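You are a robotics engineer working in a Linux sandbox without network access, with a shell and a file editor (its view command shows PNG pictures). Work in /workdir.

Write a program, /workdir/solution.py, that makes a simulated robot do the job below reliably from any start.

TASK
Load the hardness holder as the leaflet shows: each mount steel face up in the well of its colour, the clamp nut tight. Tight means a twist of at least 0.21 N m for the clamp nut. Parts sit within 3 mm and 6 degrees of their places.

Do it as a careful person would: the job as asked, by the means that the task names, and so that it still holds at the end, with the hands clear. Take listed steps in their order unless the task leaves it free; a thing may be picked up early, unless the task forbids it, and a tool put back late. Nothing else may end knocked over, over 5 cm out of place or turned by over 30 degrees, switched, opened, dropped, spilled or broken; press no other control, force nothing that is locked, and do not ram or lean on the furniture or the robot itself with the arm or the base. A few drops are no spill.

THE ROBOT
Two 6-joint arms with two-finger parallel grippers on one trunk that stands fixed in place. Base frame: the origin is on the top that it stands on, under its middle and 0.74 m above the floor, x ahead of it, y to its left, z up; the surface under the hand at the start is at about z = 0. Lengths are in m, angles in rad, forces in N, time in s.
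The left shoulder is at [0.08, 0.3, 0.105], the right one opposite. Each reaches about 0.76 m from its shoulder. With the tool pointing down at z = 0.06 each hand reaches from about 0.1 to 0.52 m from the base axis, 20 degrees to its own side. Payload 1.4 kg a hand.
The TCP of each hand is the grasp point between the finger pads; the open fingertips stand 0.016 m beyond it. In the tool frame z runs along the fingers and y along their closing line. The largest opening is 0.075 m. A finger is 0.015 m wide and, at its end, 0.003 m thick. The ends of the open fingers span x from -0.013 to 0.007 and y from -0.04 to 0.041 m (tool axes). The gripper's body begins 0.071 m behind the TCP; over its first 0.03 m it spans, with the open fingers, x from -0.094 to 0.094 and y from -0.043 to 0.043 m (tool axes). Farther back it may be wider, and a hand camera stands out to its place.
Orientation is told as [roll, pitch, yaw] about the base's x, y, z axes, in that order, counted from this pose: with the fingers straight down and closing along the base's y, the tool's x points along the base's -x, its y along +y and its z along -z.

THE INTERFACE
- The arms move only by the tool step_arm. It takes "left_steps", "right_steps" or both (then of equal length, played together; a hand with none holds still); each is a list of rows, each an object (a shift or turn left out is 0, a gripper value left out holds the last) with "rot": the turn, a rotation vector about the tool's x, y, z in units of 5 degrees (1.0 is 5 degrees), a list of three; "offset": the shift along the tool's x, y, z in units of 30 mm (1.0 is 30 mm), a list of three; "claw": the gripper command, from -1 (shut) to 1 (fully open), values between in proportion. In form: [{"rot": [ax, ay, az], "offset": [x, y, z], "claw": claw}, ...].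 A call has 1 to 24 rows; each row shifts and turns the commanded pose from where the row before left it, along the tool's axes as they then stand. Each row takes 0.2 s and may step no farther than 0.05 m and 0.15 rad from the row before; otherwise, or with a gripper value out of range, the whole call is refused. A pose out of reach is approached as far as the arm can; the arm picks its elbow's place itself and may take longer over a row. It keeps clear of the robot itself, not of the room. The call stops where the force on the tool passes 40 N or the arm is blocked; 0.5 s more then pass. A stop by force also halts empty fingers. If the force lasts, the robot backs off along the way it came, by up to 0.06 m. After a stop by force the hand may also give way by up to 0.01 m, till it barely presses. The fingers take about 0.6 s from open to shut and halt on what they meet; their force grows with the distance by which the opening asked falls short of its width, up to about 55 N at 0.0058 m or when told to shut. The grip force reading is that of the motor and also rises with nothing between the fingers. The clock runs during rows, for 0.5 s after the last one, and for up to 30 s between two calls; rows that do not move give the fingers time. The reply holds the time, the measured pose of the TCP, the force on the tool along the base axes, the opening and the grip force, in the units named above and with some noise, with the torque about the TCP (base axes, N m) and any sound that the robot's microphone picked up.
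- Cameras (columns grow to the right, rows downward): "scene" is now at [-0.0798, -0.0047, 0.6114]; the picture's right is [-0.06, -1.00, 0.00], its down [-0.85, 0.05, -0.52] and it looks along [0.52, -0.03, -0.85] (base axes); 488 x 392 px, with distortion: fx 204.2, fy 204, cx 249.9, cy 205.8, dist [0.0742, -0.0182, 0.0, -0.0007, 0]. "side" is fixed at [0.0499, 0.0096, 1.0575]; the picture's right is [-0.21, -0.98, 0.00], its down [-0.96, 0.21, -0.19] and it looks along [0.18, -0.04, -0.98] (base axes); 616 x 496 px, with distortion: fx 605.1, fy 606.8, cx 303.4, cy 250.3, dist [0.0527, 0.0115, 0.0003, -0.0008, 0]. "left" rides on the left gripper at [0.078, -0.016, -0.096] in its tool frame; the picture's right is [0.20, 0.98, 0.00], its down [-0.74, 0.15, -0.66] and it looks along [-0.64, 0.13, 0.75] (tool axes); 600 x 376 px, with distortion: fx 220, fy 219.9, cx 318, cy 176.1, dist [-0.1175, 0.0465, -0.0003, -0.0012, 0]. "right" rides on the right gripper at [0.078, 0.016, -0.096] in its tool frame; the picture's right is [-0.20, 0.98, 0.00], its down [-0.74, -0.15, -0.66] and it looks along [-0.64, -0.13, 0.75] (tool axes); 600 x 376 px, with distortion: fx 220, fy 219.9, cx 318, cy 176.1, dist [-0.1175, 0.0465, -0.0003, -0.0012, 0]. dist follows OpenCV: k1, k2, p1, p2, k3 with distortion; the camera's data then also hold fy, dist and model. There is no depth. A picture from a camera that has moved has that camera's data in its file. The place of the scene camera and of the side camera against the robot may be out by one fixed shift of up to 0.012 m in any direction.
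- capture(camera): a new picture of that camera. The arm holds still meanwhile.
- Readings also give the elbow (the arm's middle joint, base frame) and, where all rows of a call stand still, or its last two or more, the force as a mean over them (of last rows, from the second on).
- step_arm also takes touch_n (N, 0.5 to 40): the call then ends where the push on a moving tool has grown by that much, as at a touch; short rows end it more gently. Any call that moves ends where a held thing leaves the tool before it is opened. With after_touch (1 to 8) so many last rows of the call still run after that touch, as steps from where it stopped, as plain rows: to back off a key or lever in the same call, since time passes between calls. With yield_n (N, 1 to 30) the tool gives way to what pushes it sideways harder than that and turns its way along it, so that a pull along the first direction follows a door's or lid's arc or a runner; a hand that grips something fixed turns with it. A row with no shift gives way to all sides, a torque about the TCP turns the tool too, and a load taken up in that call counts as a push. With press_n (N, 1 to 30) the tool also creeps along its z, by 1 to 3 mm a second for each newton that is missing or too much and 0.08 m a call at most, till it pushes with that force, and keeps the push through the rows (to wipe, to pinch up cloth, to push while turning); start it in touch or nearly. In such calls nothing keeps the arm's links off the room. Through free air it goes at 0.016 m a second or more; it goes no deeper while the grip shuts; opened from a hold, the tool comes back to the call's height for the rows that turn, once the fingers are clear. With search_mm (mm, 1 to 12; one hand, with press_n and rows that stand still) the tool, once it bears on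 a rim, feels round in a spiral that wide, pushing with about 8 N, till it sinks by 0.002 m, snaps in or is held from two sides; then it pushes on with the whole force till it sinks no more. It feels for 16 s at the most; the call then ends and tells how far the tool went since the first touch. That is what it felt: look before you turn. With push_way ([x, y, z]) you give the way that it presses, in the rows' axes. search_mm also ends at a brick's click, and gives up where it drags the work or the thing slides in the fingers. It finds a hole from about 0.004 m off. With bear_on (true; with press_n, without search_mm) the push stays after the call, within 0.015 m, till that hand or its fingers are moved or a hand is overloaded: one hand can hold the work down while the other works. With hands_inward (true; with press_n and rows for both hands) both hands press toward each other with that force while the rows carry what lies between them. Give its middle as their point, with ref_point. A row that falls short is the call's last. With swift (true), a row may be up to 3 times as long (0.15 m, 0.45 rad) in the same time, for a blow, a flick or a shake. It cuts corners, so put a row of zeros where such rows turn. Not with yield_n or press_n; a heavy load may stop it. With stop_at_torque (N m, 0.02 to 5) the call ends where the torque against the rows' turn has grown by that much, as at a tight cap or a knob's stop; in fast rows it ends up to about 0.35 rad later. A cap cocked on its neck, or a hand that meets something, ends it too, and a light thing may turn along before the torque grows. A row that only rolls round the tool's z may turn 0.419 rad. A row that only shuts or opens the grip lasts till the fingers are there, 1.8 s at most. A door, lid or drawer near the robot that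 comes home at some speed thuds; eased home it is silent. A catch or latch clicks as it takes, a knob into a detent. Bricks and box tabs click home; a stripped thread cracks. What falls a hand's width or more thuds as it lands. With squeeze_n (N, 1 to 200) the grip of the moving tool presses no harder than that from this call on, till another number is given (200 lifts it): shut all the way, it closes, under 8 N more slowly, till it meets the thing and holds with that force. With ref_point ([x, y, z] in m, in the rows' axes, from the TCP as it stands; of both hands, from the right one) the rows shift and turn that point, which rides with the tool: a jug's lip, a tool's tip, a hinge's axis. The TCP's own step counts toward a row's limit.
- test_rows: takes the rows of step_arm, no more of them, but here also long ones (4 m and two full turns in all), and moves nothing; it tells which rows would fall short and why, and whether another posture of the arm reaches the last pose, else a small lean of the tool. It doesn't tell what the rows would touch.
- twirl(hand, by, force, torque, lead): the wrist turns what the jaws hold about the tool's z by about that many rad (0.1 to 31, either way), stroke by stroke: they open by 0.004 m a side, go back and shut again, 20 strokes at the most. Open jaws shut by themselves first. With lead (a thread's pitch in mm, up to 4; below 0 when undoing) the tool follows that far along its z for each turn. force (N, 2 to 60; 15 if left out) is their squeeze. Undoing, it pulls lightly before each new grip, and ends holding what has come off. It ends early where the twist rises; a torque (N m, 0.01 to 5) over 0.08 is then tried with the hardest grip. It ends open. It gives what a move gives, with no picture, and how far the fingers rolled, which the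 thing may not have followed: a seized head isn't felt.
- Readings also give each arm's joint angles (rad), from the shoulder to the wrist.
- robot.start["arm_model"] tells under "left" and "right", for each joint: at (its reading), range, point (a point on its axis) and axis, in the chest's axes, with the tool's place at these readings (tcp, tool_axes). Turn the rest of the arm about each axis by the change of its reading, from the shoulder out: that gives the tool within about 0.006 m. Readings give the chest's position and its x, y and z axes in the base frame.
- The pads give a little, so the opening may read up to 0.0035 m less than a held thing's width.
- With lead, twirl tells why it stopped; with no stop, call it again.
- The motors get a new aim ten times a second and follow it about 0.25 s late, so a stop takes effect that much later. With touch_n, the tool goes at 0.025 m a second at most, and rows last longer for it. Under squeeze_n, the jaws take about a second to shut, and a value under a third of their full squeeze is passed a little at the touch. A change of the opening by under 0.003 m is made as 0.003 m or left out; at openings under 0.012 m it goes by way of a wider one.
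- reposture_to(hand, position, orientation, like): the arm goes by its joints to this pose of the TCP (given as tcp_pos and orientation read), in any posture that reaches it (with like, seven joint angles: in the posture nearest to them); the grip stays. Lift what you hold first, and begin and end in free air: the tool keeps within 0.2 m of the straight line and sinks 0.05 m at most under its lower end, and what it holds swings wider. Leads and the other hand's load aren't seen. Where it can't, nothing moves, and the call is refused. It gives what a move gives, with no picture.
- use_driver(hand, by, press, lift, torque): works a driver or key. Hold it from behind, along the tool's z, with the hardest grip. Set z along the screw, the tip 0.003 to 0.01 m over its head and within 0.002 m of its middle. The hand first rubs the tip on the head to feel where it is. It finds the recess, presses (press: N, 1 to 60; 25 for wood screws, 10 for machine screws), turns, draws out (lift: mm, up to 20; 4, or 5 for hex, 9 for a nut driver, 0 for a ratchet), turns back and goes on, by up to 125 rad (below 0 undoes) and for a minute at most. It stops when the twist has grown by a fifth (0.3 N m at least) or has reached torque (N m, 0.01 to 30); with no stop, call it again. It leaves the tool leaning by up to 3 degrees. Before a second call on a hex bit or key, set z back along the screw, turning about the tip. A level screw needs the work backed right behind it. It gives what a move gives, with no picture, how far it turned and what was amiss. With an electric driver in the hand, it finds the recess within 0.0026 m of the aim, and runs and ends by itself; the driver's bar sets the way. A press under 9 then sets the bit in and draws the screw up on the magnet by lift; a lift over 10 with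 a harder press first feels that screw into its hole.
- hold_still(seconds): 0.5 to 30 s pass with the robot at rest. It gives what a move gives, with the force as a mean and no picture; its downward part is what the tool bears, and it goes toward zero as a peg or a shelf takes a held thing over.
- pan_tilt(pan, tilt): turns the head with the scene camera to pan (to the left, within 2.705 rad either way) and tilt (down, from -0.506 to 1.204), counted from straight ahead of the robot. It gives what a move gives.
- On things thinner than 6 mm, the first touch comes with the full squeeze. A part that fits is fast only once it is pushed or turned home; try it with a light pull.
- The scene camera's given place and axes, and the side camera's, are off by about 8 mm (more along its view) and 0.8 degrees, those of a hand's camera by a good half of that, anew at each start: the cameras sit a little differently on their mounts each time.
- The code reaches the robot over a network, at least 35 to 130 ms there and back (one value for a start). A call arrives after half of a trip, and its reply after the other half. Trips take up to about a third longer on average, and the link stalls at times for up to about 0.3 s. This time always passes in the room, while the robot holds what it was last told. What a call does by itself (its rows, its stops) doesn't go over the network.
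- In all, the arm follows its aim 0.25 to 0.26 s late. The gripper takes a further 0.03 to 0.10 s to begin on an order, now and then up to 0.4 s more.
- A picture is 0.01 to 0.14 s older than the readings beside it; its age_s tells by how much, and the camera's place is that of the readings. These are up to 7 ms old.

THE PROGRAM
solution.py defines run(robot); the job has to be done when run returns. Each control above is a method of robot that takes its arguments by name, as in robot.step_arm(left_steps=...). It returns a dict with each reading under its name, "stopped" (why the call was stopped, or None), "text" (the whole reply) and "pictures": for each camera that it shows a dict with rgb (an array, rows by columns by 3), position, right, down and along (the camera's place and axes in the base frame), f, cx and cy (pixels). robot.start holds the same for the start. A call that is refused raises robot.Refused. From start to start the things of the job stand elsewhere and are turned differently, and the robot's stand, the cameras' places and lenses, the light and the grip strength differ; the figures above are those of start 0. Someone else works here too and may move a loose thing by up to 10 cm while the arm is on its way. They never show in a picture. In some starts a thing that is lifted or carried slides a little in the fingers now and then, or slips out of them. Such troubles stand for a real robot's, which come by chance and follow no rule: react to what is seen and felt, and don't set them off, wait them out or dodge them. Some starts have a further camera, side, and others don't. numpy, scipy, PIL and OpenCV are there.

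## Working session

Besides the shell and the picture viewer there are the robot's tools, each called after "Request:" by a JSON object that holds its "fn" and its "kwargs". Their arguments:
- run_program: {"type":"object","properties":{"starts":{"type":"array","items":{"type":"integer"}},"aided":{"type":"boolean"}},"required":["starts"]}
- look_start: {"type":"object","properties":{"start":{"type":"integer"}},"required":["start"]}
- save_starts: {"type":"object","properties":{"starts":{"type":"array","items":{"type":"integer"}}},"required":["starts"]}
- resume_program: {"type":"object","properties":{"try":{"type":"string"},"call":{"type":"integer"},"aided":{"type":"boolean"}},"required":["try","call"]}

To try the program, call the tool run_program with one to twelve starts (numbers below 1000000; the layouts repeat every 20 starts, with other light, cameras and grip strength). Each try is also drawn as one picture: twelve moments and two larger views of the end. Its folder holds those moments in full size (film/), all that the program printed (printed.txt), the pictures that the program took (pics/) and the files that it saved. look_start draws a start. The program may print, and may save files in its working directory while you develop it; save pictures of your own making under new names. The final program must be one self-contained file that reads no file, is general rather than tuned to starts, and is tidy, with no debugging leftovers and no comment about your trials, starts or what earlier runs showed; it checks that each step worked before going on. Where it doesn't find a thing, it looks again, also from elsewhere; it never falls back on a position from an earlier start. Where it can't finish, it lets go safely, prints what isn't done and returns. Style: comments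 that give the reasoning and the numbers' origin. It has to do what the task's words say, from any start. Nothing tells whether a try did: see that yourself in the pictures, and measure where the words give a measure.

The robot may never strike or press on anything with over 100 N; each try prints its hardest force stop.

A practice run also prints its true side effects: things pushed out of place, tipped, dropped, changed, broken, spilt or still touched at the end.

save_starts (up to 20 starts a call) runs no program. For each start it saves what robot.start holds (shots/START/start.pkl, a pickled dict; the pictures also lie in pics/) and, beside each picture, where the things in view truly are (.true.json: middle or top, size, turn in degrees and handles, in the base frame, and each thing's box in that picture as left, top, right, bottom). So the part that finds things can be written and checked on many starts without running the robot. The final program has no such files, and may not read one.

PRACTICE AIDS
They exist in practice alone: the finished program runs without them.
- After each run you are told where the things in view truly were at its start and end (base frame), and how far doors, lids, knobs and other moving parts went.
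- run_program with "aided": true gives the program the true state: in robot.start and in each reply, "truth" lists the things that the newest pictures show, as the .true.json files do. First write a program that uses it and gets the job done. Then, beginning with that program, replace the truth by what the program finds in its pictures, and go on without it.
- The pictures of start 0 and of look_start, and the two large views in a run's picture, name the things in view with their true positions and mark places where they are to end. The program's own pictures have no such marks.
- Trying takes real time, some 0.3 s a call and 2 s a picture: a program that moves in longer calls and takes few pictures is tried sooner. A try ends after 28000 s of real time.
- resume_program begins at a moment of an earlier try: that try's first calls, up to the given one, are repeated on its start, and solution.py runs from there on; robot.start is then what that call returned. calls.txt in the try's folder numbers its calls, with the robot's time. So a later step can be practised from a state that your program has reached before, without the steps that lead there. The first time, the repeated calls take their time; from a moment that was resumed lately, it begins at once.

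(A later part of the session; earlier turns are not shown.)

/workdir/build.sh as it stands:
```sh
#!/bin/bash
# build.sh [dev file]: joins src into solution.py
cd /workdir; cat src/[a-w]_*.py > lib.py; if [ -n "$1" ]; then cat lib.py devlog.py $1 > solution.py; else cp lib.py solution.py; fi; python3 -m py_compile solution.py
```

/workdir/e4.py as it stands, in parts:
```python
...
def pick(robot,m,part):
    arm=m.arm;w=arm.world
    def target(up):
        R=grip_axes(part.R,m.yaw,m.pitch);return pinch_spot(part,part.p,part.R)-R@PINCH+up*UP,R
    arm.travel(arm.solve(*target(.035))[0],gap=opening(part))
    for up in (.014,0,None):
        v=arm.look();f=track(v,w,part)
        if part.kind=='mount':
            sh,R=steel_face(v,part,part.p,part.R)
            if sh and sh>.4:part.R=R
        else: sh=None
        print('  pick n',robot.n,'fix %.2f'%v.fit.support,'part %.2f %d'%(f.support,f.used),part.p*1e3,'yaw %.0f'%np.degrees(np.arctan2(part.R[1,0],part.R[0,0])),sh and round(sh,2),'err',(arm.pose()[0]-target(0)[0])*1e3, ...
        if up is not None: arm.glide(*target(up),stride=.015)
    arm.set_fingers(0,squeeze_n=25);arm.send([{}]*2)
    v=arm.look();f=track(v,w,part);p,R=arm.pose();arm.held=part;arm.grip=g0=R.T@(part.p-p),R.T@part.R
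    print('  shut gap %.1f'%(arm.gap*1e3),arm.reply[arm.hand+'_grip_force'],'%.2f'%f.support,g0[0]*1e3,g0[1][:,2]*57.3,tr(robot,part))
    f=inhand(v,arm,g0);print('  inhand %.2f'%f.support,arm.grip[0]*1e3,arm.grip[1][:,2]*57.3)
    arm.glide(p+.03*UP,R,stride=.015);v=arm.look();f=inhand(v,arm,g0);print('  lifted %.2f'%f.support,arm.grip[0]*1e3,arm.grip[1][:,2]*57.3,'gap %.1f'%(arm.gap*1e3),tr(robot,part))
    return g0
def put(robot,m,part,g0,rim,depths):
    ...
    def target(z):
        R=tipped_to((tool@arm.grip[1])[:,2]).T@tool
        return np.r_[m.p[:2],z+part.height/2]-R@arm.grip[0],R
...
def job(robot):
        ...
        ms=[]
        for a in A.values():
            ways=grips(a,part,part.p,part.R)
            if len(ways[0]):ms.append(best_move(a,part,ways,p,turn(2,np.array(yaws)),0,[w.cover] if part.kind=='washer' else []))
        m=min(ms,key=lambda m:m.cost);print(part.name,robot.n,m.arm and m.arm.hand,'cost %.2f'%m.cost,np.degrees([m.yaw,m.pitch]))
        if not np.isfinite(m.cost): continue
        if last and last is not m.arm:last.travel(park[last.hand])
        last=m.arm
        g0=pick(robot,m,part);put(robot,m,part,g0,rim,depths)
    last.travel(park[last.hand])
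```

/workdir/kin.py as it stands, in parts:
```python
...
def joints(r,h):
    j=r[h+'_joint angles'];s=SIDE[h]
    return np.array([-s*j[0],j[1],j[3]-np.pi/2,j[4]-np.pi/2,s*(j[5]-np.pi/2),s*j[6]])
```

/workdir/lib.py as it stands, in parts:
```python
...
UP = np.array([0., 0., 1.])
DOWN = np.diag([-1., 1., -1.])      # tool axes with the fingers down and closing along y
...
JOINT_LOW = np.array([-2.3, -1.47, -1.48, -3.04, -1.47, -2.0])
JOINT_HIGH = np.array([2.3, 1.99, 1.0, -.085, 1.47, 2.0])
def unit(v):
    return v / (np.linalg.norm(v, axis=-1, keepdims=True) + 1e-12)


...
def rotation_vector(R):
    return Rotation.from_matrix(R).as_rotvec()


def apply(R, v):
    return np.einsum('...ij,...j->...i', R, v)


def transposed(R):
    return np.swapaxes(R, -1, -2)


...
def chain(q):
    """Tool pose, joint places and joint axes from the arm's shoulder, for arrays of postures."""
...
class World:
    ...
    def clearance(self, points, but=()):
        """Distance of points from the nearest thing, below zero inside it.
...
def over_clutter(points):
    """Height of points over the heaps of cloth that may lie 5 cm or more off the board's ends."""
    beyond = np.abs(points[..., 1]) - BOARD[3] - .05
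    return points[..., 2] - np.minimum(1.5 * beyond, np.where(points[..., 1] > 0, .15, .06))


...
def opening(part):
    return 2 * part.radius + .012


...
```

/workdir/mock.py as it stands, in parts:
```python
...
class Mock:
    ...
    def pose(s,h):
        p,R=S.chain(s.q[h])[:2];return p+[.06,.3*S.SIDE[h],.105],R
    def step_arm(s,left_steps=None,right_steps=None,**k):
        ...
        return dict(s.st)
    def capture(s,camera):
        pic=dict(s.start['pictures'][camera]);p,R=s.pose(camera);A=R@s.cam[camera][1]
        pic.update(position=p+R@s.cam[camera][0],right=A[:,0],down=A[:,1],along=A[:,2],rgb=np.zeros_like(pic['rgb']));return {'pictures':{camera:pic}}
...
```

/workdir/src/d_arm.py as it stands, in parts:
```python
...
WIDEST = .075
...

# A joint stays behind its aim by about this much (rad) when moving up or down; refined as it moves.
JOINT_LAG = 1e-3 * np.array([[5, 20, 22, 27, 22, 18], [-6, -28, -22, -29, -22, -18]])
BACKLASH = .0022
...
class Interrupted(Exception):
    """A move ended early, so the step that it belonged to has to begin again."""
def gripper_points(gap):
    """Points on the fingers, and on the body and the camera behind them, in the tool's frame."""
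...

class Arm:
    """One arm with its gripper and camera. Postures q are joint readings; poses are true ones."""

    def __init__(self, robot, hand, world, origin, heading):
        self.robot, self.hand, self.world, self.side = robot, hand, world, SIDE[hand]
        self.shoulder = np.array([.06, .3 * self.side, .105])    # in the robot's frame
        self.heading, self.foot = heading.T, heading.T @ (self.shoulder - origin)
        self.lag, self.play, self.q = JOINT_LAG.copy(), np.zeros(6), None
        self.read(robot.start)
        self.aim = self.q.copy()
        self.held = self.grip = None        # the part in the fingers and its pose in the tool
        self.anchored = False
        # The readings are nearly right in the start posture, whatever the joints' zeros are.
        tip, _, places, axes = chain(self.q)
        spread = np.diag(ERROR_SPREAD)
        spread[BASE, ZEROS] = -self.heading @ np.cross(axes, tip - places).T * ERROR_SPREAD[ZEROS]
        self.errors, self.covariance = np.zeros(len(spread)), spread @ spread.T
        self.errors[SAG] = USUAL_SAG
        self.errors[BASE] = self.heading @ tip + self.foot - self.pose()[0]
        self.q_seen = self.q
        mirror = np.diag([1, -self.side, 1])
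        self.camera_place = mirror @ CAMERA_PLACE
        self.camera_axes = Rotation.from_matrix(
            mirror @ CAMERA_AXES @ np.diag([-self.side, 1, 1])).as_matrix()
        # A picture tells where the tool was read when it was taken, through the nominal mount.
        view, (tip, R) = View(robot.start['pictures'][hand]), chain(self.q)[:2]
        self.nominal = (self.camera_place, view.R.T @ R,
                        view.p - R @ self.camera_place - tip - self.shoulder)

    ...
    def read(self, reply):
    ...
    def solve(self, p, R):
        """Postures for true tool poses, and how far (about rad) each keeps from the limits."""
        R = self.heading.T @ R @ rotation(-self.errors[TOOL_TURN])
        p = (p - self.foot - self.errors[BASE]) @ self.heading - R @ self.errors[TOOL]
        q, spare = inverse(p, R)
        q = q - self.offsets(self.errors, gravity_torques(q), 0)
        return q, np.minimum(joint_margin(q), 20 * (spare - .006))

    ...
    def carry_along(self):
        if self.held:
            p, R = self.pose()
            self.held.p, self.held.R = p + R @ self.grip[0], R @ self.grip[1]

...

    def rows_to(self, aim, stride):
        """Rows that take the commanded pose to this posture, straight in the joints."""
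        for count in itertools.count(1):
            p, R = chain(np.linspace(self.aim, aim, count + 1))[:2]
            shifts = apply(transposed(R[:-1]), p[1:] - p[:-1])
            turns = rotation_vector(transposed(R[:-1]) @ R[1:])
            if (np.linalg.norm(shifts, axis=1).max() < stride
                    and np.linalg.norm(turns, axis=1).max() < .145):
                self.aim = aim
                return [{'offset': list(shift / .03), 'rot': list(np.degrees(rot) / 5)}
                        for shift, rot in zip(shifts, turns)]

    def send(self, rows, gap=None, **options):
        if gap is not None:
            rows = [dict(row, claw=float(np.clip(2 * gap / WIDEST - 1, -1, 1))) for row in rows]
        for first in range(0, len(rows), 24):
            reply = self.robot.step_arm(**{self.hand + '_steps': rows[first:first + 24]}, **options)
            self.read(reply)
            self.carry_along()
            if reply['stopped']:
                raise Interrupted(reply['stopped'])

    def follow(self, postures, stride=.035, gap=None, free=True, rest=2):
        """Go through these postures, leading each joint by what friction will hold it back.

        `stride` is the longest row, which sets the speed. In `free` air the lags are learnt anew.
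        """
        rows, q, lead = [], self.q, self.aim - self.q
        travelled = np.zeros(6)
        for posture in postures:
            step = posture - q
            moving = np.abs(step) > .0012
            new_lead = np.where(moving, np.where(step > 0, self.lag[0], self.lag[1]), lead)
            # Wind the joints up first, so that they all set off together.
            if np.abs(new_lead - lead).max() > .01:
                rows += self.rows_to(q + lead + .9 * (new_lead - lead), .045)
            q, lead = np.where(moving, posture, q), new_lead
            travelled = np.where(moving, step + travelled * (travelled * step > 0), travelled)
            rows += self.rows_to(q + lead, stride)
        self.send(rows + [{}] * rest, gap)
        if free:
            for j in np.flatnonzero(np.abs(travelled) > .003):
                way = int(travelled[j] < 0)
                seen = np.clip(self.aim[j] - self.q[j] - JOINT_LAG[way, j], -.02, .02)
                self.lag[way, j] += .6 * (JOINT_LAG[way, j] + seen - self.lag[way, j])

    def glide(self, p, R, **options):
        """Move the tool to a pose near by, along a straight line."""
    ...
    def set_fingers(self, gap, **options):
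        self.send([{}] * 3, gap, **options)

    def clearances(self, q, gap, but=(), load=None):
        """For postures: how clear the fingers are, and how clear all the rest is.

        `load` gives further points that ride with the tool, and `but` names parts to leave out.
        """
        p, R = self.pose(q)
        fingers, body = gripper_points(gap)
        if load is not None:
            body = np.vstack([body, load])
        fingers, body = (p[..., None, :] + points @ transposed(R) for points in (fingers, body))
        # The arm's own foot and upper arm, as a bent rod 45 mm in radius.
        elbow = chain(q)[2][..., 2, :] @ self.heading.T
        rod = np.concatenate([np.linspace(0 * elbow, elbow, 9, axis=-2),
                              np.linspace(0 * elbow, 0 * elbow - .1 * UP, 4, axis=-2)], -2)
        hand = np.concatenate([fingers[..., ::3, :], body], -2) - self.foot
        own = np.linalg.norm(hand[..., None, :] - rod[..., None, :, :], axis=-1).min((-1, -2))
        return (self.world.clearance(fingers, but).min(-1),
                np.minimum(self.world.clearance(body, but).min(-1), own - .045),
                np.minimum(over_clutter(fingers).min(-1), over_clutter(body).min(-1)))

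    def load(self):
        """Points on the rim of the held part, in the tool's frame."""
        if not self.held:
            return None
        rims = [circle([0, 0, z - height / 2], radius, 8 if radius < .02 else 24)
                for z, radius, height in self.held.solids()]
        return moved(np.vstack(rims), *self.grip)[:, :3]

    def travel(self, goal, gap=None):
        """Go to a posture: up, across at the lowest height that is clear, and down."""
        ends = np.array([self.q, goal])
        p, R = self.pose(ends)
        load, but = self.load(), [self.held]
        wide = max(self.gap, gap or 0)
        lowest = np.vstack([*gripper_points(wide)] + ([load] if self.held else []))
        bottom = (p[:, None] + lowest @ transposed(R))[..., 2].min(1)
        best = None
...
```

```bash
cd /workdir && python3 - <<'EOF'
s=open('src/d_arm.py').read()
a=s.index("    def clearances(self");b=s.index("    def load(self)")
s=s[:a]+'''    def own_clearance(self, q):
        """Roughly how far postures keep the hand from the robot, which refuses to touch itself."""
        p, R, places, _ = chain(q)
        balls = p[..., None, :] + HAND_BALLS[:, :3] @ transposed(R) + self.shoulder
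        other = self.shoulder * [1, -1, 1]
        rods = [(self.shoulder * [1, 1, 0], self.shoulder, .044), (other - UP, other + UP, .06),
                (places[..., 1:2, :] + self.shoulder, places[..., 2:3, :] + self.shoulder, .038),
                ([-.03, 0, 0], [-.03, 0, .055], .065), ([-.03, 0, 0], [-.1, 0, .6], .05)]
        clear = np.inf
        for a, b, radius in rods:
            along, offset = np.subtract(b, a), balls - a
            share = np.clip((offset * along).sum(-1) / (along ** 2).sum(-1), 0, 1)
            clear = np.minimum(clear, np.linalg.norm(offset - share[..., None] * along, axis=-1)
                               - radius - HAND_BALLS[:, 3])
        clear = clear.min(-1)
        for barred in self.barred:
            clear = np.minimum(clear, .15 * np.linalg.norm(q - barred, axis=-1) - .04)
        return clear

    def clearances(self, q, gap, but=(), load=None):
        """For postures: how clear the fingers are, the rest of the hand, and both of the cloth.

        `load` gives further points that ride with the tool, and `but` names parts to leave out.
        """
        p, R = self.pose(q)
        fingers, body = gripper_points(gap)
        if load is not None:
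            body = np.vstack([body, load])
        fingers, body = (p[..., None, :] + points @ transposed(R) for points in (fingers, body))
        return (self.world.clearance(fingers, but).min(-1),
                np.minimum(self.world.clearance(body, but).min(-1), self.own_clearance(q) + .008),
                np.minimum(over_clutter(fingers).min(-1), over_clutter(body).min(-1)))

    def allows(self, postures):
        """Ask the robot about a way that comes near its own body."""
        way = np.vstack([self.aim, postures])
        samples = np.vstack([np.linspace(a, b, 24 // len(postures) + 1)[1:]
                             for a, b in zip(way, way[1:])])
        if self.own_clearance(samples).min() > .04:
            return True
        rows = as_rows(*chain(np.vstack([self.aim, samples]))[:2])
        return 'fall short' not in self.robot.test_rows(**{self.hand + '_steps': rows})['text']

    def resync(self):
        """After a stop the commanded pose is unknown. Naming one outright settles it again."""
        p, R = self.pose()
        aim = np.clip(self.solve(p + .005 * UP, R)[0], JOINT_LOW, JOINT_HIGH)
        p, R = chain(aim)[:2]
        self.read(self.robot.reposture_to(
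            hand=self.hand, position=list(p + self.shoulder),
            orientation=list(Rotation.from_matrix(R @ DOWN).as_euler('xyz')),
            like=list(self.reply[self.hand + '_joint angles'])))
        self.aim, self.in_step = aim, True

'''+s[b:]
a=s.index("    def travel(self")
s=s[:a]+'''    def travel(self, goal, gap=None, beyond=()):
        """Go to a posture: up, across at the lowest height that is clear, and down.

        The robot has to allow the postures `beyond` as well, which are to follow.
        """
        p, R = self.pose(np.array([self.q, goal]))
        load, wide = self.load(), max(self.gap, gap or 0)
        hand = np.vstack([*gripper_points(wide)] + ([load] if self.held else []))
        bottom = (p[:, None] + hand @ transposed(R))[..., 2].min(1)
        ways = []
        # 55 mm passes over a standing pin even where nobody knew of one. Swinging out by way of a
        # wider circle keeps the turning hand off the arm's own foot.
        for out, level in itertools.product((0, .06, .12), (.055, .075, .095, .12, .15, .18)):
            lifted = p + np.maximum(level - bottom, 0)[:, None] * UP
            start, end = self.solve(lifted, R)[0]
            wider = self.solve(lifted + out * unit((p - self.foot) * [1, 1, 0]), R)[0]
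            way = np.clip([start, *wider[:2 * (out > 0)], end], JOINT_LOW, JOINT_HIGH)
            samples = np.vstack([np.linspace(a, b, 14) for a, b in zip(way, way[1:])])
            fingers, rest, clutter = self.clearances(samples, wide, [self.held], load)
            clear = np.minimum(np.minimum(fingers, rest), clutter + .02)
            # The ends are given, so their want of room counts only by its share of the way.
            cramped = np.maximum(.025 - clear, 0)
            ways.append((cramped.max() + cramped.mean() + .03 * level + .03 * out, way))
            if not cramped.any():
                break
        for _, way in sorted(ways, key=lambda entry: entry[0])[:6]:
            if self.allows([*way, goal, *beyond]):
                return self.follow([*way, goal], stride=.03 if self.held else .045, gap=gap)
        self.barred.append([goal, *beyond][-1])
        raise Interrupted('the robot would meet itself')


'''
a=s.index("    def rows_to(self");b=s.index("    def follow(self")
s=s[:a]+'''    def rows_to(self, aim, stride):
        """Rows that take the commanded pose to this posture, straight in the joints."""
        for count in itertools.count(1):
            rows = as_rows(*chain(np.linspace(self.aim, aim, count + 1))[:2])
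            if all(.03 * np.linalg.norm(row['offset']) < stride
                   and np.radians(5) * np.linalg.norm(row['rot']) < .145 for row in rows):
                self.aim = aim
                return rows

    def send(self, rows, gap=None, **options):
        if gap is not None:
            rows = [dict(row, claw=float(np.clip(2 * gap / WIDEST - 1, -1, 1))) for row in rows]
        for first in range(0, len(rows), 24):
            reply = self.robot.step_arm(**{self.hand + '_steps': rows[first:first + 24]}, **options)
            self.read(reply)
            self.carry_along()
            if reply['stopped'] or 'out of reach' in reply['text']:
                self.aim, self.in_step = self.q, False
                if not reply['stopped']:
                    self.barred.append(self.q)
                raise Interrupted(reply['stopped'] or 'out of reach')

'''+s[b:]
s=s.replace('''class Arm:
''','''def as_rows(p, R):
    """The rows of step_arm that lead through these poses."""
    shifts = apply(transposed(R[:-1]), p[1:] - p[:-1]) / .03
    turns = rotation_vector(transposed(R[:-1]) @ R[1:]) / np.radians(5)
    return [{'offset': shift.tolist(), 'rot': rot.tolist()} for shift, rot in zip(shifts, turns)]


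class Arm:
''')
s=s.replace('''        self.aim = self.q.copy()
''','''        self.aim, self.in_step = self.q.copy(), True    # the commanded posture, and if it is sure
        self.barred = []                    # postures that the robot has refused
''')
s=s.replace('''
# A joint stays behind''','''# The hand as balls (x, y, z, radius), sized to agree with what test_rows calls meeting the body.
HAND_BALLS = np.array([[0, .03, 0, .011], [0, -.03, 0, .011], [-.02, .04, -.05, .026],
                       [-.02, -.04, -.05, .026], [-.038, .029, -.085, .058],
                       [-.038, -.029, -.085, .058], [.07, 0, -.11, .033], [-.044, 0, -.166, .035],
                       [-.044, 0, -.24, .055]])

# A joint stays behind''')
s=s.replace("[[5, 20, 22, 27, 22, 18], [-6, -28, -22, -29, -22, -18]]","[[7, 20, 21, 24, 19, 15], [-7, -24, -21, -25, -19, -15]]")
open('src/d_arm.py','w').write(s)
s=open('e4.py').read()
s=s.replace("gap=opening(part))","gap=opening(part),beyond=[arm.solve(*target(-.004))[0]])")
s=s.replace("        g0=pick(robot,m,part);put(robot,m,part,g0,rim,depths)","""        try: g0=pick(robot,m,part);put(robot,m,part,g0,rim,depths)
        except Interrupted as e:
            print('INTERRUPTED',e);a=m.arm;a.held=None;a.set_fingers(.045);a.glide(a.pose()[0]+.04*UP,a.pose()[1]);a.resync()""")
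open('e4.py','w').write(s)
s=open('mock.py').read()
s=s.replace("    def capture(","    def test_rows(s,**k): assert len(list(k.values())[0])<=24;return {'text':'every row is in reach'}\n    def capture(")
open('mock.py','w').write(s)
EOF
./build.sh e4.py; python3 mock.py 15; grep -v '^  ' /tmp/mock/out.txt
```

```text
calls 308 clock 308.90000000000015 real 8
left 3 0.48009286579738325 0.0 0 False
left 5 0.21594370297187512 0.0 0 False
right 9 0.5517758690713475 0.0 0 False
right 11 0.22703894477394304 0.0 0 False
green mount 12 left cost 0.88 [300.   0.]
blue mount 40 left cost 0.87 [255.   0.]
yellow mount 68 left cost 2.52 [315.   8.]
white mount 98 left cost 0.88 [270.   0.]
black mount 126 left cost 1.05 [315.   0.]
red mount 154 right cost 1.94 [285.   0.]
first guide pin 183 left cost 0.10 [60. -8.]
second guide pin 214 left cost 0.00 [0. 0.]
window cover 244 right cost 0.00 [45.  0.]
washer 277 left cost 0.10 [30.  8.]
```

Request:
{"fn": "run_program", "kwargs": {"starts": [15], "aided": true}}

```text
start 15: the program ran to its end; ended at 314 s after 288 calls; force stops 0; side effects: none; picture: runs/010_start15/film.png
truly, at the start (base frame, m): polished mount middle [0.395, 0.18, 0.02], turned -176.0 degrees; polished mount middle [0.416, 0.008, 0.02], turned 161.0 degrees; polished mount middle [0.133, 0.069, 0.01], turned 180.0 degrees; polished mount middle [0.137, -0.068, 0.01], turned -139.0 degrees; polished mount middle [0.194, 0.345, 0.01], turned -151.0 degrees; polished mount middle [0.299, 0.296, 0.02], turned -51.0 degrees; guide pin middle [0.33, 0.338, 0.017], turned 148.0 degrees; guide pin middle [0.398, 0.243, 0.027], turned -157.0 degrees; window cover middle [0.333, -0.282, 0.02], turned -22.0 degrees; clamp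 washer middle [0.23, 0.265, 0.02], turned -90.0 degrees; clamp nut middle [0.165, -0.012, 0.008], turned -96.0 degrees; blue t-shirt middle [0.312, 0.472, 0.044], its own corners (two of the hem, then the upper outer ends) [[0.32, 0.378, 0.003], [0.294, 0.482, 0.002], [0.441, 0.391, 0.012], [0.253, 0.403, 0.001]], the middle of its top edge [0.344, 0.582, 0.005], 12% lying open; yellow duster middle [0.267, -0.489, 0.018], its own corners [[0.304, -0.417, 0.001], [0.345, -0.531, 0.001], [0.293, -0.564, 0.016], [0.185, -0.499, 0.001]], 23% lying open; hardness holder leaflet middle [0.589, -0.06, 0.133], turned -91.0 degrees; grey kit board middle [0.315, 0.0, 0.011], turned -90.0 degrees; holder base middle [0.28, 0.0, 0.045], turned -90.0 degrees
truly, at the end (base frame, m): polished mount middle [0.28, -0.054, 0.032], turned -98.0 degrees; polished mount middle [0.327, -0.027, 0.032], turned -90.0 degrees; polished mount middle [0.133, 0.069, 0.01], turned 180.0 degrees; polished mount middle [0.28, 0.054, 0.032], turned -95.0 degrees; polished mount middle [0.233, 0.027, 0.032], turned -87.0 degrees; polished mount middle [0.234, -0.027, 0.032], turned -90.0 degrees; guide pin middle [0.345, -0.001, 0.039], turned 146.0 degrees; guide pin middle [0.216, 0.0, 0.039], turned -122.0 degrees; window cover middle [0.28, 0.0, 0.06], turned -92.0 degrees; clamp washer middle [0.28, 0.0, 0.072], turned -47.0 degrees; clamp nut middle [0.165, -0.012, 0.008], turned -96.0 degrees; blue t-shirt middle [0.312, 0.472, 0.044], its own corners (two of the hem, then the upper outer ends) [[0.32, 0.378, 0.003], [0.294, 0.482, 0.002], [0.441, 0.391, 0.012], [0.253, 0.403, 0.001]], the middle of its top edge [0.344, 0.582, 0.005], 12% lying open; yellow duster middle [0.267, -0.489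, 0.018], its own corners [[0.304, -0.417, 0.001], [0.345, -0.531, 0.001], [0.293, -0.564, 0.016], [0.185, -0.499, 0.001]], 23% lying open
calls 288 clock 314.4 real 513
```

```bash
cd /workdir && cut -c1-215 runs/010_start15/out.txt | sed 's/array//; s/  */ /g' | awk 'NR<=38 || NR>=72'
```

```text
left 3 0.47867525534275 0.8811670090693249 505 True
left 5 0.2339795538275584 0.9553835376002251 101 True
right 9 0.5514529788025394 0.91228873002759 459 True
right 11 0.2375389032870857 0.9420816727675464 75 True
green mount 12 left cost 0.92 [195. 0.]
 pick n 16 fix 0.26 part 0.85 50 [-150.1 64.3 10.2] yaw -92 0.76 err [ 3.2 6.8 33.1] (([-147., 69., 10.]), 0, 180.0)
 pick n 18 fix 0.05 part 0.76 50 [-150.7 64.6 11.7] yaw -96 0.5 err [ 0.7 0.4 12.2] (([-147., 69., 10.]), 0, 180.0)
INTERRUPTED out of reach
blue mount 22 left cost 0.92 [255. 0.]
 pick n 25 fix 0.92 part 0.92 48 [-143.4 -68.6 9.5] yaw -49 0.64 err [-1.4 3.3 31. ] (([-143., -68., 10.]), 0, -139.0)
 pick n 27 fix 0.89 part 0.90 50 [-143.5 -68.6 9.1] yaw -47 0.68 err [-0.1 -0.2 16.5] (([-143., -68., 10.]), 0, -139.0)
 pick n 29 fix 0.89 part 0.89 50 [-143.3 -68.5 8.8] yaw -47 0.54 err [-0.2 0.1 1. ] (([-143., -68., 10.]), 0, -139.0)
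 shut gap 28.4 22.9 0.88 [-0.6 0.3 17. ] [ -0.1 -0. -57.3] (([-143., -68., 10.]), 0, -139.0)
 inhand 0.96 [-0.5 0.3 17. ] [ 0.9 -0. -57.3]
 lifted 0.87 [-0.7 0.3 17.1] [ 0.3 -0. -57.3] gap 28.4 (([-143., -67., 39.]), 0, -139.0)
 put n 36 fix 0.86 part 0.75 grip [-0.2 0.4 17.4] err [-0.2 -0.3 49.1] tilt [ 0. -0.2] lag [ 4.7 17.8 17.5 -22.1 -9.4 12.5] F [0.5 0. 1.3] (([-1., 54., 60.]), 1, -91.0)
 put n 38 fix 0.83 part 0.81 grip [-0. 0.3 17.6] err [-0. -0.5 37.4] tilt [-0.7 0.8] lag [ 7.5 23.3 16.9 -19.6 -10.1 -19.8] F [0.2 0.6 0.9] (([ 0., 53., 48.]), 1, -91.0)
 put n 40 fix 0.83 part 0.80 grip [ 0. 0.3 17.7] err [ 0.6 -0.9 34.3] tilt [-0.2 0.2] lag [ 5.7 22.5 -22.2 18.4 13.4 -15. ] F [-1.4 2. -2.2] (([ 0., 53., 45.]), 1, -92.0)
 put n 42 fix 0.84 part 0.83 grip [ 0.5 -0.1 17.5] err [-1.9 1.4 31.9] tilt [ 0.5 -0.7] lag [ -3.1 22.9 14.1 -16.2 14. 16.3] F [-1.1 -0.6 0.8] (([-1., 55., 43.]), 0, -92.0)
 put n 44 fix 0.82 part 0.84 grip [-0. 0.3 17.6] err [-1.7 2. 29.1] tilt [-0.1 0. ] lag [ 7. -24.5 20.4 -38.1 -12.3 -15.4] F [ 1.7 -3.2 2.1] (([-2., 56., 40.]), 0, -92.0)
 put n 46 fix 0.83 part 0.89 grip [-0.1 0.3 17.6] err [-1.6 2. 29. ] tilt [-0.2 0.1] lag [ 7.5 41.6 23.1 -44.1 13.1 11.6] F [0.2 0. 9.1] (([-2., 56., 40.]), 0, -91.0)
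 put n 48 fix 0.82 part 0.89 grip [-0.1 0.3 17.7] err [-1.7 2. 28.9] tilt [-0. 0.1] lag [ 7. 47. 34.6 -58.1 -10.6 -13.7] F [-0.1 -1.5 10.9] (([-2., 56., 40.]), 0, -92.0)
 done 0.55 [-1.9 55.9 37.5] [0.2 0.1] (([ 0., 54., 32.]), 0, -95.0)
yellow mount 51 left cost 2.76 [315. 0.]
 pick n 54 fix 0.14 part 0.90 48 [-86.8 348.6 10.5] yaw -61 0.89 err [-1.2 -2.7 33.2] (([-86., 345., 10.]), 0, -151.0)
 pick n 56 fix 0.00 part 0.86 50 [-86.8 348.1 10.9] yaw -61 0.88 err [-0.6 1. 13.4] (([-86., 345., 10.]), 0, -151.0)
 pick n 58 fix 0.00 part 0.84 50 [-86.8 347.6 11.3] yaw -61 0.83 err [-1.5 0.3 -0.9] (([-86., 345., 10.]), 0, -151.0)
 shut gap 29.0 23.6 0.84 [-2.2 0.7 16.3] [ 0.3 -0.1 -57.3] (([-86., 345., 10.]), 0, -150.0)
 inhand 0.88 [-2.2 0.8 16.4] [ 0.8 -0.1 -57.3]
 lifted 0.82 [-2.2 0.7 16.6] [ 0.5 -0.1 -57.3] gap 29.0 (([-85., 343., 42.]), 1, -150.0)
 put n 66 fix 0.90 part 0.86 grip [-1.4 0.4 17.1] err [ 1.1 -0.4 50.1] tilt [-1. 0.2] lag [ -6.2 20.6 18.4 -20.2 -7.8 15.4] F [-0.2 1.2 2. ] (([-46., 26., 61.]), 1, -86.0)
 put n 68 fix 0.87 part 0.87 grip [-1.4 0.3 17. ] err [-0.5 1.2 37.2] tilt [-0.4 -0.3] lag [ 9.6 21.4 14.1 -17. -17.9 -12.5] F [-0.7 -0.6 0.5] (([-47., 28., 48.]), 0, -87.0)
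 put n 70 fix 0.86 part 0.91 grip [-1.4 0.3 17. ] err [ 0.4 0.1 33.1] tilt [-0.1 -0.1] lag [ 10. 20. 17.7 -19.2 -18.3 14.8] F [ 0.2 -1.6 1.3] (([-46., 27., 43.]), 0, -86.0)
 put n 72 fix 0.85 part 0.92 grip [-1.4 0.3 16.9] err [-0.3 -0.2 33.2] tilt [ 0. -0.1] lag [ -1.9 -24.7 18.5 13.7 -16. 10.8] F [ 2.6 -2. -1. ] (([-47., 27., 43.]), 1, -86.0)
 put n 74 fix 0.87 part 0.90 grip [-1.3 0.2 16.9] err [-0.6 0.4 25. ] tilt [ 0. -0.1] lag [ 8.2 20.9 16.4 -17.6 6.8 -12.3] F [-0.2 -0.7 1.7] (([-47., 27., 35.]), 1, -87.0)
 put n 76 fix 0.88 part 0.90 grip [-1.3 0.3 17. ] err [-0.8 0.4 21.9] tilt [ 0.2 -0.2] lag [ 8.5 21.3 24.7 -30.6 -15.8 11.2] F [-0.4 0. 5.2] (([-47., 27., 32.]), 1, -86.0)
 put n 78 fix 0.88 part 0.89 grip [-1.3 0.3 17. ] err [-0.8 0.4 21.9] tilt [ 0.2 -0.1] lag [ 6.4 24.4 35.4 -45.7 10.9 -10.3] F [ 0.1 -0.1 9.1] (([-47., 27., 32.]), 1, -87.0)
 done 0.79 [-47.6 26.8 32.2] [-0.3 -0.5] (([-47., 27., 32.]), 0, -87.0)
 pick n 143 fix 0.78 part 0.86 52 [136.8 7.3 19.1] yaw -109 0.62 err [-0.9 1.7 2. ] (([136., 8., 20.]), 0, 161.0)
 shut gap 28.4 23.3 0.89 [-0.9 0.4 19.4] [ -7.9 0.2 -56.8] (([136., 8., 20.]), 0, 161.0)
 inhand 0.94 [-1. 0.4 19.5] [ -8.8 0.2 -56.6]
 lifted 0.96 [-1.1 0.4 19.5] [ -8.8 0.2 -56.6] gap 28.4 (([136., 8., 52.]), 0, 161.0)
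 put n 150 fix 0.91 part 0.96 grip [-0.7 0.3 19.6] err [ 2.2 1.7 45.9] tilt [-1.9 -1.4] lag [ -9.6 -34.3 13. -16.3 11.6 16.6] F [ 4.3 -2.9 1.3] (([ 48., -26., 57.]), 1, -90.0)
 put n 152 fix 0.89 part 0.94 grip [-0.7 0.2 19.7] err [ 0.5 -0.3 38.3] tilt [-0.2 -0. ] lag [ 7.4 27.5 11.4 -14.9 -18.5 -12.2] F [0. 0.4 0.9] (([ 46., -28., 50.]), 1, -90.0)
 put n 154 fix 0.92 part 0.87 grip [-0.7 0.2 19.6] err [-0.1 -0.1 32.1] tilt [-0. -0.1] lag [ 6.3 24.9 10.7 -14.1 -16.9 12.5] F [ 0.5 -0.3 1.8] (([ 46., -28., 44.]), 1, -90.0)
 put n 156 fix 0.91 part 0.84 grip [-0.8 0.1 19.6] err [-0.6 -0.4 32.4] tilt [ 0.1 -0.1] lag [ 6.2 -35.7 -22. 16.5 -18.3 -13.4] F [ 0.4 -1.2 -1.4] (([ 45., -28., 44.]), 1, -90.0)
 put n 158 fix 0.92 part 0.87 grip [-0.7 0.3 19.6] err [-1.3 0.9 28.1] tilt [ 0.2 -0.3] lag [ 8.6 25.7 21.8 -29.5 8.6 10.4] F [1. 0.2 7.5] (([ 45., -27., 40.]), 2, -90.0)
 put n 160 fix 0.91 part 0.88 grip [-0.7 0.3 19.5] err [-1.3 0.8 28.1] tilt [ 0.3 -0.1] lag [ 7.5 30.6 36.3 -47.3 -11.7 -12.7] F [-0.8 0.4 6.1] (([ 45., -27., 40.]), 2, -90.0)
 put n 162 fix 0.91 part 0.88 grip [-0.7 0.3 19.5] err [-1.3 0.8 28. ] tilt [ 0.4 -0. ] lag [ -5.3 34. 47.6 -60.4 16. 16.7] F [ 2.7 -0.8 13. ] (([ 45., -27., 40.]), 2, -90.0)
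 done 0.46 [ 46.1 -27.7 36.9] [ 0.3 -0.3] (([ 47., -27., 32.]), 0, -90.0)
first guide pin 165 left cost 0.01 [45. 0.]
 pick n 167 fix 0.93 part 0.81 30 [ 50.7 338. 16.9] yaw 0 None err [ 0.8 -3. 37.6] (([ 50., 338., 17.]), 0, 148.0)
 pick n 169 fix 0.91 part 0.73 32 [ 50.6 338.3 16.8] yaw 0 None err [-1.8 -1.5 12.8] (([ 50., 338., 17.]), 0, 148.0)
 pick n 171 fix 0.91 part 0.74 32 [ 50.7 338.1 16.9] yaw 0 None err [0.6 0. 0.4] (([ 50., 338., 17.]), 0, 148.0)
 shut gap 10.6 25.4 0.64 [-0.1 -0.6 20.6] [ 0.2 0. -57.3] (([ 50., 338., 17.]), 0, 148.0)
 inhand 0.63 [-0.2 -0.7 20.6] [ 0.5 0. -57.3]
 lifted 0.62 [-0. -0.5 20.6] [ 0.3 0. -57.3] gap 10.6 (([ 53., 338., 50.]), 1, 148.0)
 put n 178 fix 0.89 part 0.83 grip [ 0.2 -0.3 20.6] err [-2. 1.3 50.4] tilt [0.1 0. ] lag [ -2.9 -19.4 18.1 -21. -9.5 13.5] F [ 0.8 -2.3 0.4] (([64., 2., 67.]), 1, 147.0)
 put n 180 fix 0.90 part 0.53 grip [-0.2 -0.6 20.6] err [ 1.5 -0.2 37.8] tilt [-0.7 -0.3] lag [ 5.4 23. 12.3 -14.1 11. 9.8] F [-1.3 0.7 0.8] (([67., 0., 55.]), 1, 148.0)
 put n 182 fix 0.89 part 0.59 grip [-0.3 -0.7 20.6] err [ 0.6 0.7 34.1] tilt [-0.3 -0.4] lag [ 9.2 20.7 21.9 -23.8 -20.2 -10.7] F [ 0. -0.5 0.4] (([66., 1., 51.]), 1, 147.0)
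 put n 184 fix 0.88 part 0.72 grip [-0.2 -0.5 20.6] err [-0. 0.6 30.7] tilt [-0. -0.3] lag [ 9.3 -25.4 16.7 -18.4 -21.2 12.7] F [ 3.2 -3.2 0.6] (([66., 1., 48.]), 0, 147.0)
 put n 186 fix 0.87 part 0.75 grip [-0.1 -0.6 20.6] err [ 0.1 -0.4 24.2] tilt [0.3 0.4] lag [ 7.3 -25.4 15.8 -15.6 -16.3 -12.3] F [ 2.5 -2.4 0.4] (([66., 0., 41.]), 0, 147.0)
 put n 188 fix 0.86 part 0.00 grip [-0.1 -0.6 20.6] err [ 0.4 -0.5 22.1] tilt [0.1 0.4] lag [ -6.8 22.3 20.7 -20. 20.3 12.2] F [ 2.4 -0.5 7.9] (([66., 0., 39.]), 0, 148.0)
 put n 190 fix 0.86 part 0.00 grip [-0.1 -0.6 20.6] err [ 0.4 -0.5 22.1] tilt [0. 0.4] lag [ -7.4 27. 33.9 -35.5 19.1 -11. ] F [1.9 0.4 8.5] (([66., 0., 39.]), 0, 147.0)
 put n 192 fix 0.86 part 0.00 grip [-0.1 -0.6 20.6] err [ 0.4 -0.5 22. ] tilt [0. 0.5] lag [ -8. 30.4 45.5 -49.3 19.4 15.8] F [ 2.6 0. 10.7] (([66., 0., 39.]), 0, 147.0)
 done 0.78 [65.9 -0.4 38.9] [-0.4 0.6] (([66., 0., 39.]), 0, 147.0)
second guide pin 195 left cost 0.00 [0. 0.]
 pick n 197 fix 0.94 part 0.74 30 [118. 242.9 26.8] yaw 0 None err [-0.3 1.9 32.3] (([118., 243., 27.]), 0, -157.0)
 pick n 199 fix 0.93 part 0.67 31 [119.2 243.3 26.6] yaw 0 None err [-1.4 1.6 16. ] (([118., 243., 27.]), 0, -157.0)
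 pick n 201 fix 0.94 part 0.86 32 [118.8 243.4 26.2] yaw 0 None err [-1.4 1.1 -1.2] (([118., 243., 27.]), 0, -157.0)
 shut gap 10.9 25.3 0.72 [-2.7 0.5 18.7] [ 0.7 -0. -57.3] (([118., 244., 27.]), 0, -157.0)
 inhand 0.75 [-2.7 0.5 18.7] [ 0.7 -0.1 -57.3]
 lifted 0.85 [-2.7 0.5 18.7] [ 0.7 -0.1 -57.3] gap 10.9 (([119., 244., 56.]), 0, -157.0)
 put n 208 fix 0.95 part 0.94 grip [-2.4 0.3 19. ] err [-1.3 1.5 43.5] tilt [-0. -1.6] lag [ -4.4 13.5 20.4 -22. -14.3 11.2] F [0.2 0.1 0.7] (([-68., 1., 62.]), 2, -127.0)
 put n 210 fix 0.95 part 0.93 grip [-2.4 0.3 19. ] err [-2.4 -0.2 36.6] tilt [ 0.2 -0.3] lag [ 9.3 -33.9 19. -22.5 -18.8 -8.8] F [ 2.3 -3.3 0.9] (([-69., -1., 55.]), 1, -127.0)
 put n 212 fix 0.94 part 0.96 grip [-2.4 0.3 19. ] err [-0.7 -0.6 34.1] tilt [-0.1 0.1] lag [ 9.7 -29.1 19.1 -22.1 -17.4 9.8] F [ 2.5 -2.2 0.6] (([-68., -1., 53.]), 0, -127.0)
 put n 214 fix 0.94 part 0.90 grip [-2.5 0.3 19. ] err [-2. 1.8 32.6] tilt [ 0.3 -0.3] lag [ 11.4 21.3 12.5 14.2 -15. -14.1] F [-0.7 0.6 0.5] (([-69., 1., 52.]), 1, -126.0)
 put n 216 fix 0.93 part 0.84 grip [-2.7 0.5 18.7] err [-2.6 4. 28.1] tilt [ 0.7 -0.4] lag [ 9.6 26.6 22.2 -41.3 9. -6.9] F [-0.8 -0.1 7.7] (([-70., 3., 47.]), 1, -127.0)
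 put n 218 fix 0.91 part 0.87 grip [-2.7 0.5 18.7] err [-3. 3.9 28.1] tilt [ 0.6 -0.5] lag [ -6.6 29.9 38.2 -62.4 16.2 21.7] F [ 0.7 0.9 10.2] (([-70., 3., 47.]), 1, -127.0)
 put n 220 fix 0.92 part 0.85 grip [-2.7 0.5 18.7] err [-2.9 3.6 27.9] tilt [ 0.6 -0.4] lag [ -6. 34.1 49.4 -77.9 15. 17. ] F [ 1.5 1.1 12.9] (([-70., 3., 47.]), 1, -127.0)
 put n 222 fix 0.92 part 0.00 grip [-2.5 0.5 19. ] err [-2.8 3.3 27.4] tilt [-0. -0.6] lag [ -6.7 40.8 56.6 -88.2 17.4 17.8] F [ 2.5 1.3 16.2] (([-70., 2., 47.]), 1, -127.0)
 done 0.36 [-69.5 2.7 43.8] [-0. -0.7] (([-62., 0., 42.]), 15, -129.0)
window cover 225 right cost 0.10 [105. -8.]
 pick n 228 fix 0.77 part 0.85 101 [ 52.7 -281.3 20.7] yaw 69 None err [-0.7 -0.5 31.3] (([ 53., -282., 20.]), 0, -21.0)
 pick n 230 fix 0.70 part 0.81 98 [ 52.6 -281.8 21. ] yaw 69 None err [-0.2 0.2 12.2] (([ 53., -282., 20.]), 0, -21.0)
 pick n 232 fix 0.75 part 0.75 99 [ 52.6 -281.3 20.9] yaw 69 None err [-0.1 0.5 -0.7] (([ 53., -282., 20.]), 0, -21.0)
 shut gap 34.7 25.3 0.75 [ 1. -0.2 13.9] [ -7.8 -0. -56.8] (([ 53., -282., 20.]), 0, -21.0)
 inhand 0.76 [ 1.1 -0.1 13.7] [ -8. 0.1 -56.7]
 lifted 0.76 [ 1.1 0. 13.8] [ -7.9 0.1 -56.8] gap 34.7 (([ 52., -282., 46.]), 1, -21.0)
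 put n 239 fix 0.97 part 0.72 grip [ 1.1 -0.4 13.8] err [-0.2 -1.1 92.4] tilt [0.2 0.6] lag [ 2.9 13.7 -28.9 25.4 -15.5 -12.2] F [-2. -2.6 -3.8] (([ 0., -1., 101.]), 1, -90.0)
 put n 241 fix 0.97 part 0.74 grip [ 1.1 -0.5 13.8] err [-0.7 -1.6 82.4] tilt [0.4 0.5] lag [ -4.8 -38. 7.2 -18.4 12.8 -14.7] F [ 2.1 3.5 -0.9] (([-1., -1., 92.]), 1, -90.0)
 put n 243 fix 0.98 part 0.75 grip [ 1.1 -0.5 13.8] err [ 0.1 0.3 79.9] tilt [0.1 0.2] lag [ 2.2 -40.4 10.8 -19.6 -12.5 -15.9] F [ 2.2 2.9 -0.4] (([ 0., 1., 89.]), 0, -90.0)
 put n 245 fix 0.96 part 0.75 grip [ 1.1 -0.4 13.7] err [-0.9 -1.1 79.4] tilt [0.4 0.5] lag [ -5.3 -45.5 9.8 16.9 12.5 -10.4] F [ 2.2 1.8 -2.4] (([-1., 0., 88.]), 1, -90.0)
 put n 247 fix 0.96 part 0.78 grip [ 1.1 -0.4 13.8] err [ 0.4 -0.3 68.8] tilt [-0. 0.] lag [ 1.2 -43.4 15.5 -24.6 11.9 11.8] F [ 2.5 3.8 -1.6] (([ 0., 1., 78.]), 0, -90.0)
 put n 249 fix 0.96 part 0.42 grip [ 1. -0.5 14.2] err [ 0.4 -0.5 53.6] tilt [2.6 1.6] lag [ 0.5 18.2 3.3 -15.1 -9.1 -18.1] F [-0.3 1.1 -0.9] (([ 0., 0., 64.]), 5, -92.0)
 put n 251 fix 0.94 part 0.21 grip [ 1.4 -0.2 13.9] err [ 0.1 -0.2 53. ] tilt [-3. -2.9] lag [ 8. -27.2 16.9 -28.9 -26.4 -21.9] F [3.7 2.4 0.7] (([ 0., 0., 63.]), 5, -94.0)
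 put n 253 fix 0.94 part 0.20 grip [ 1.5 -0. 14.2] err [-0.3 -0.4 52.6] tilt [-0. -0.7] lag [ -6.5 40.9 -15. 0.7 10.2 5. ] F [-2.5 -3.2 3.1] (([ 0., 0., 63.]), 5, -93.0)
 put n 255 fix 0.93 part 0.16 grip [ 0.9 -0.2 13.6] err [-0.1 0.2 52.9] tilt [ 0.1 -0.5] lag [ 3.5 36.5 46.5 -66.5 -23.2 -28.6] F [ 0.9 -0.2 11.1] (([ 0., 0., 62.]), 5, -94.0)
 done 0.62 [ 0.7 -0.7 60.6] [3.3 0.7] (([ 0., 0., 61.]), 6, -93.0)
washer 258 left cost 0.08 [0. 0.]
 pick n 262 fix 0.76 part 0.80 42 [-50.2 265.4 20.7] yaw 0 None err [-0.2 -1.3 33.9] (([-50., 265., 20.]), 0, -90.0)
 pick n 264 fix 0.69 part 0.87 42 [-51.1 265.8 21.7] yaw 0 None err [-2. -0.9 12.1] (([-50., 265., 20.]), 0, -90.0)
 pick n 266 fix 0.65 part 0.84 42 [-51.3 265.2 22.5] yaw 0 None err [-0.4 0.7 -1.5] (([-50., 265., 20.]), 0, -90.0)
 shut gap 27.1 24.6 0.92 [-0.5 -0. 10.3] [ 0.3 0.4 -57.3] (([-50., 266., 20.]), 0, -90.0)
 inhand 0.92 [-0.5 0. 10.3] [ 0.3 0.4 -57.3]
 lifted 0.87 [-0.4 -0.1 10.3] [ 0.4 0.4 -57.3] gap 27.1 (([-50., 266., 51.]), 1, -90.0)
 put n 274 fix 0.92 part 0.76 grip [-0.3 -0.1 10.3] err [ 0.3 2. 98.4] tilt [-0.5 -0.4] lag [ -7.4 17.5 -13.4 10.8 -13.9 16.5] F [-2.3 1.8 -1.5] (([ 1., 3., 98.]), 1, -45.0)
 put n 276 fix 0.89 part 0.81 grip [-0.3 -0. 10.3] err [-2.2 2.1 85.8] tilt [ 0.3 -0.3] lag [ 4.1 22.3 10.3 -23.9 -15.7 12.9] F [-0.2 1. 0.2] (([-2., 3., 85.]), 1, -45.0)
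 put n 278 fix 0.90 part 0.81 grip [-0.3 -0. 10.3] err [ 1.2 -1.2 83.4] tilt [-0.3 0.2] lag [ 4.3 20.5 19.6 -23. 10.8 -13. ] F [-0.3 -1.3 1. ] (([ 2., 0., 83.]), 0, -45.0)
 put n 280 fix 0.90 part 0.81 grip [-0.3 -0. 10.3] err [ 0.6 -0.6 82.5] tilt [-0.1 0. ] lag [ 4.3 -25.4 23.1 9.9 -13.4 14.5] F [ 1.5 -2.5 0.3] (([ 1., 0., 82.]), 0, -45.0)
 put n 282 fix 0.88 part 0.90 grip [-0.4 -0.1 10.3] err [-0.5 -0.4 75.1] tilt [0.2 0.3] lag [ 4.4 21.2 25.4 -29.1 -11.3 13.1] F [1.6 0.4 5.1] (([ 0., 1., 75.]), 0, -45.0)
 put n 284 fix 0.90 part 0.87 grip [-0.4 -0.1 10.3] err [-0.6 -0.9 74.4] tilt [0. 0.3] lag [ -5.9 26.4 49.8 -53.5 19.6 -4.9] F [ 2.2 0. 12.6] (([ 0., 0., 75.]), 0, -45.0)
 done 0.71 [-0.4 -1. 76.1] [0.3 0.7] (([ 0., 0., 72.]), 6, -47.0)
```

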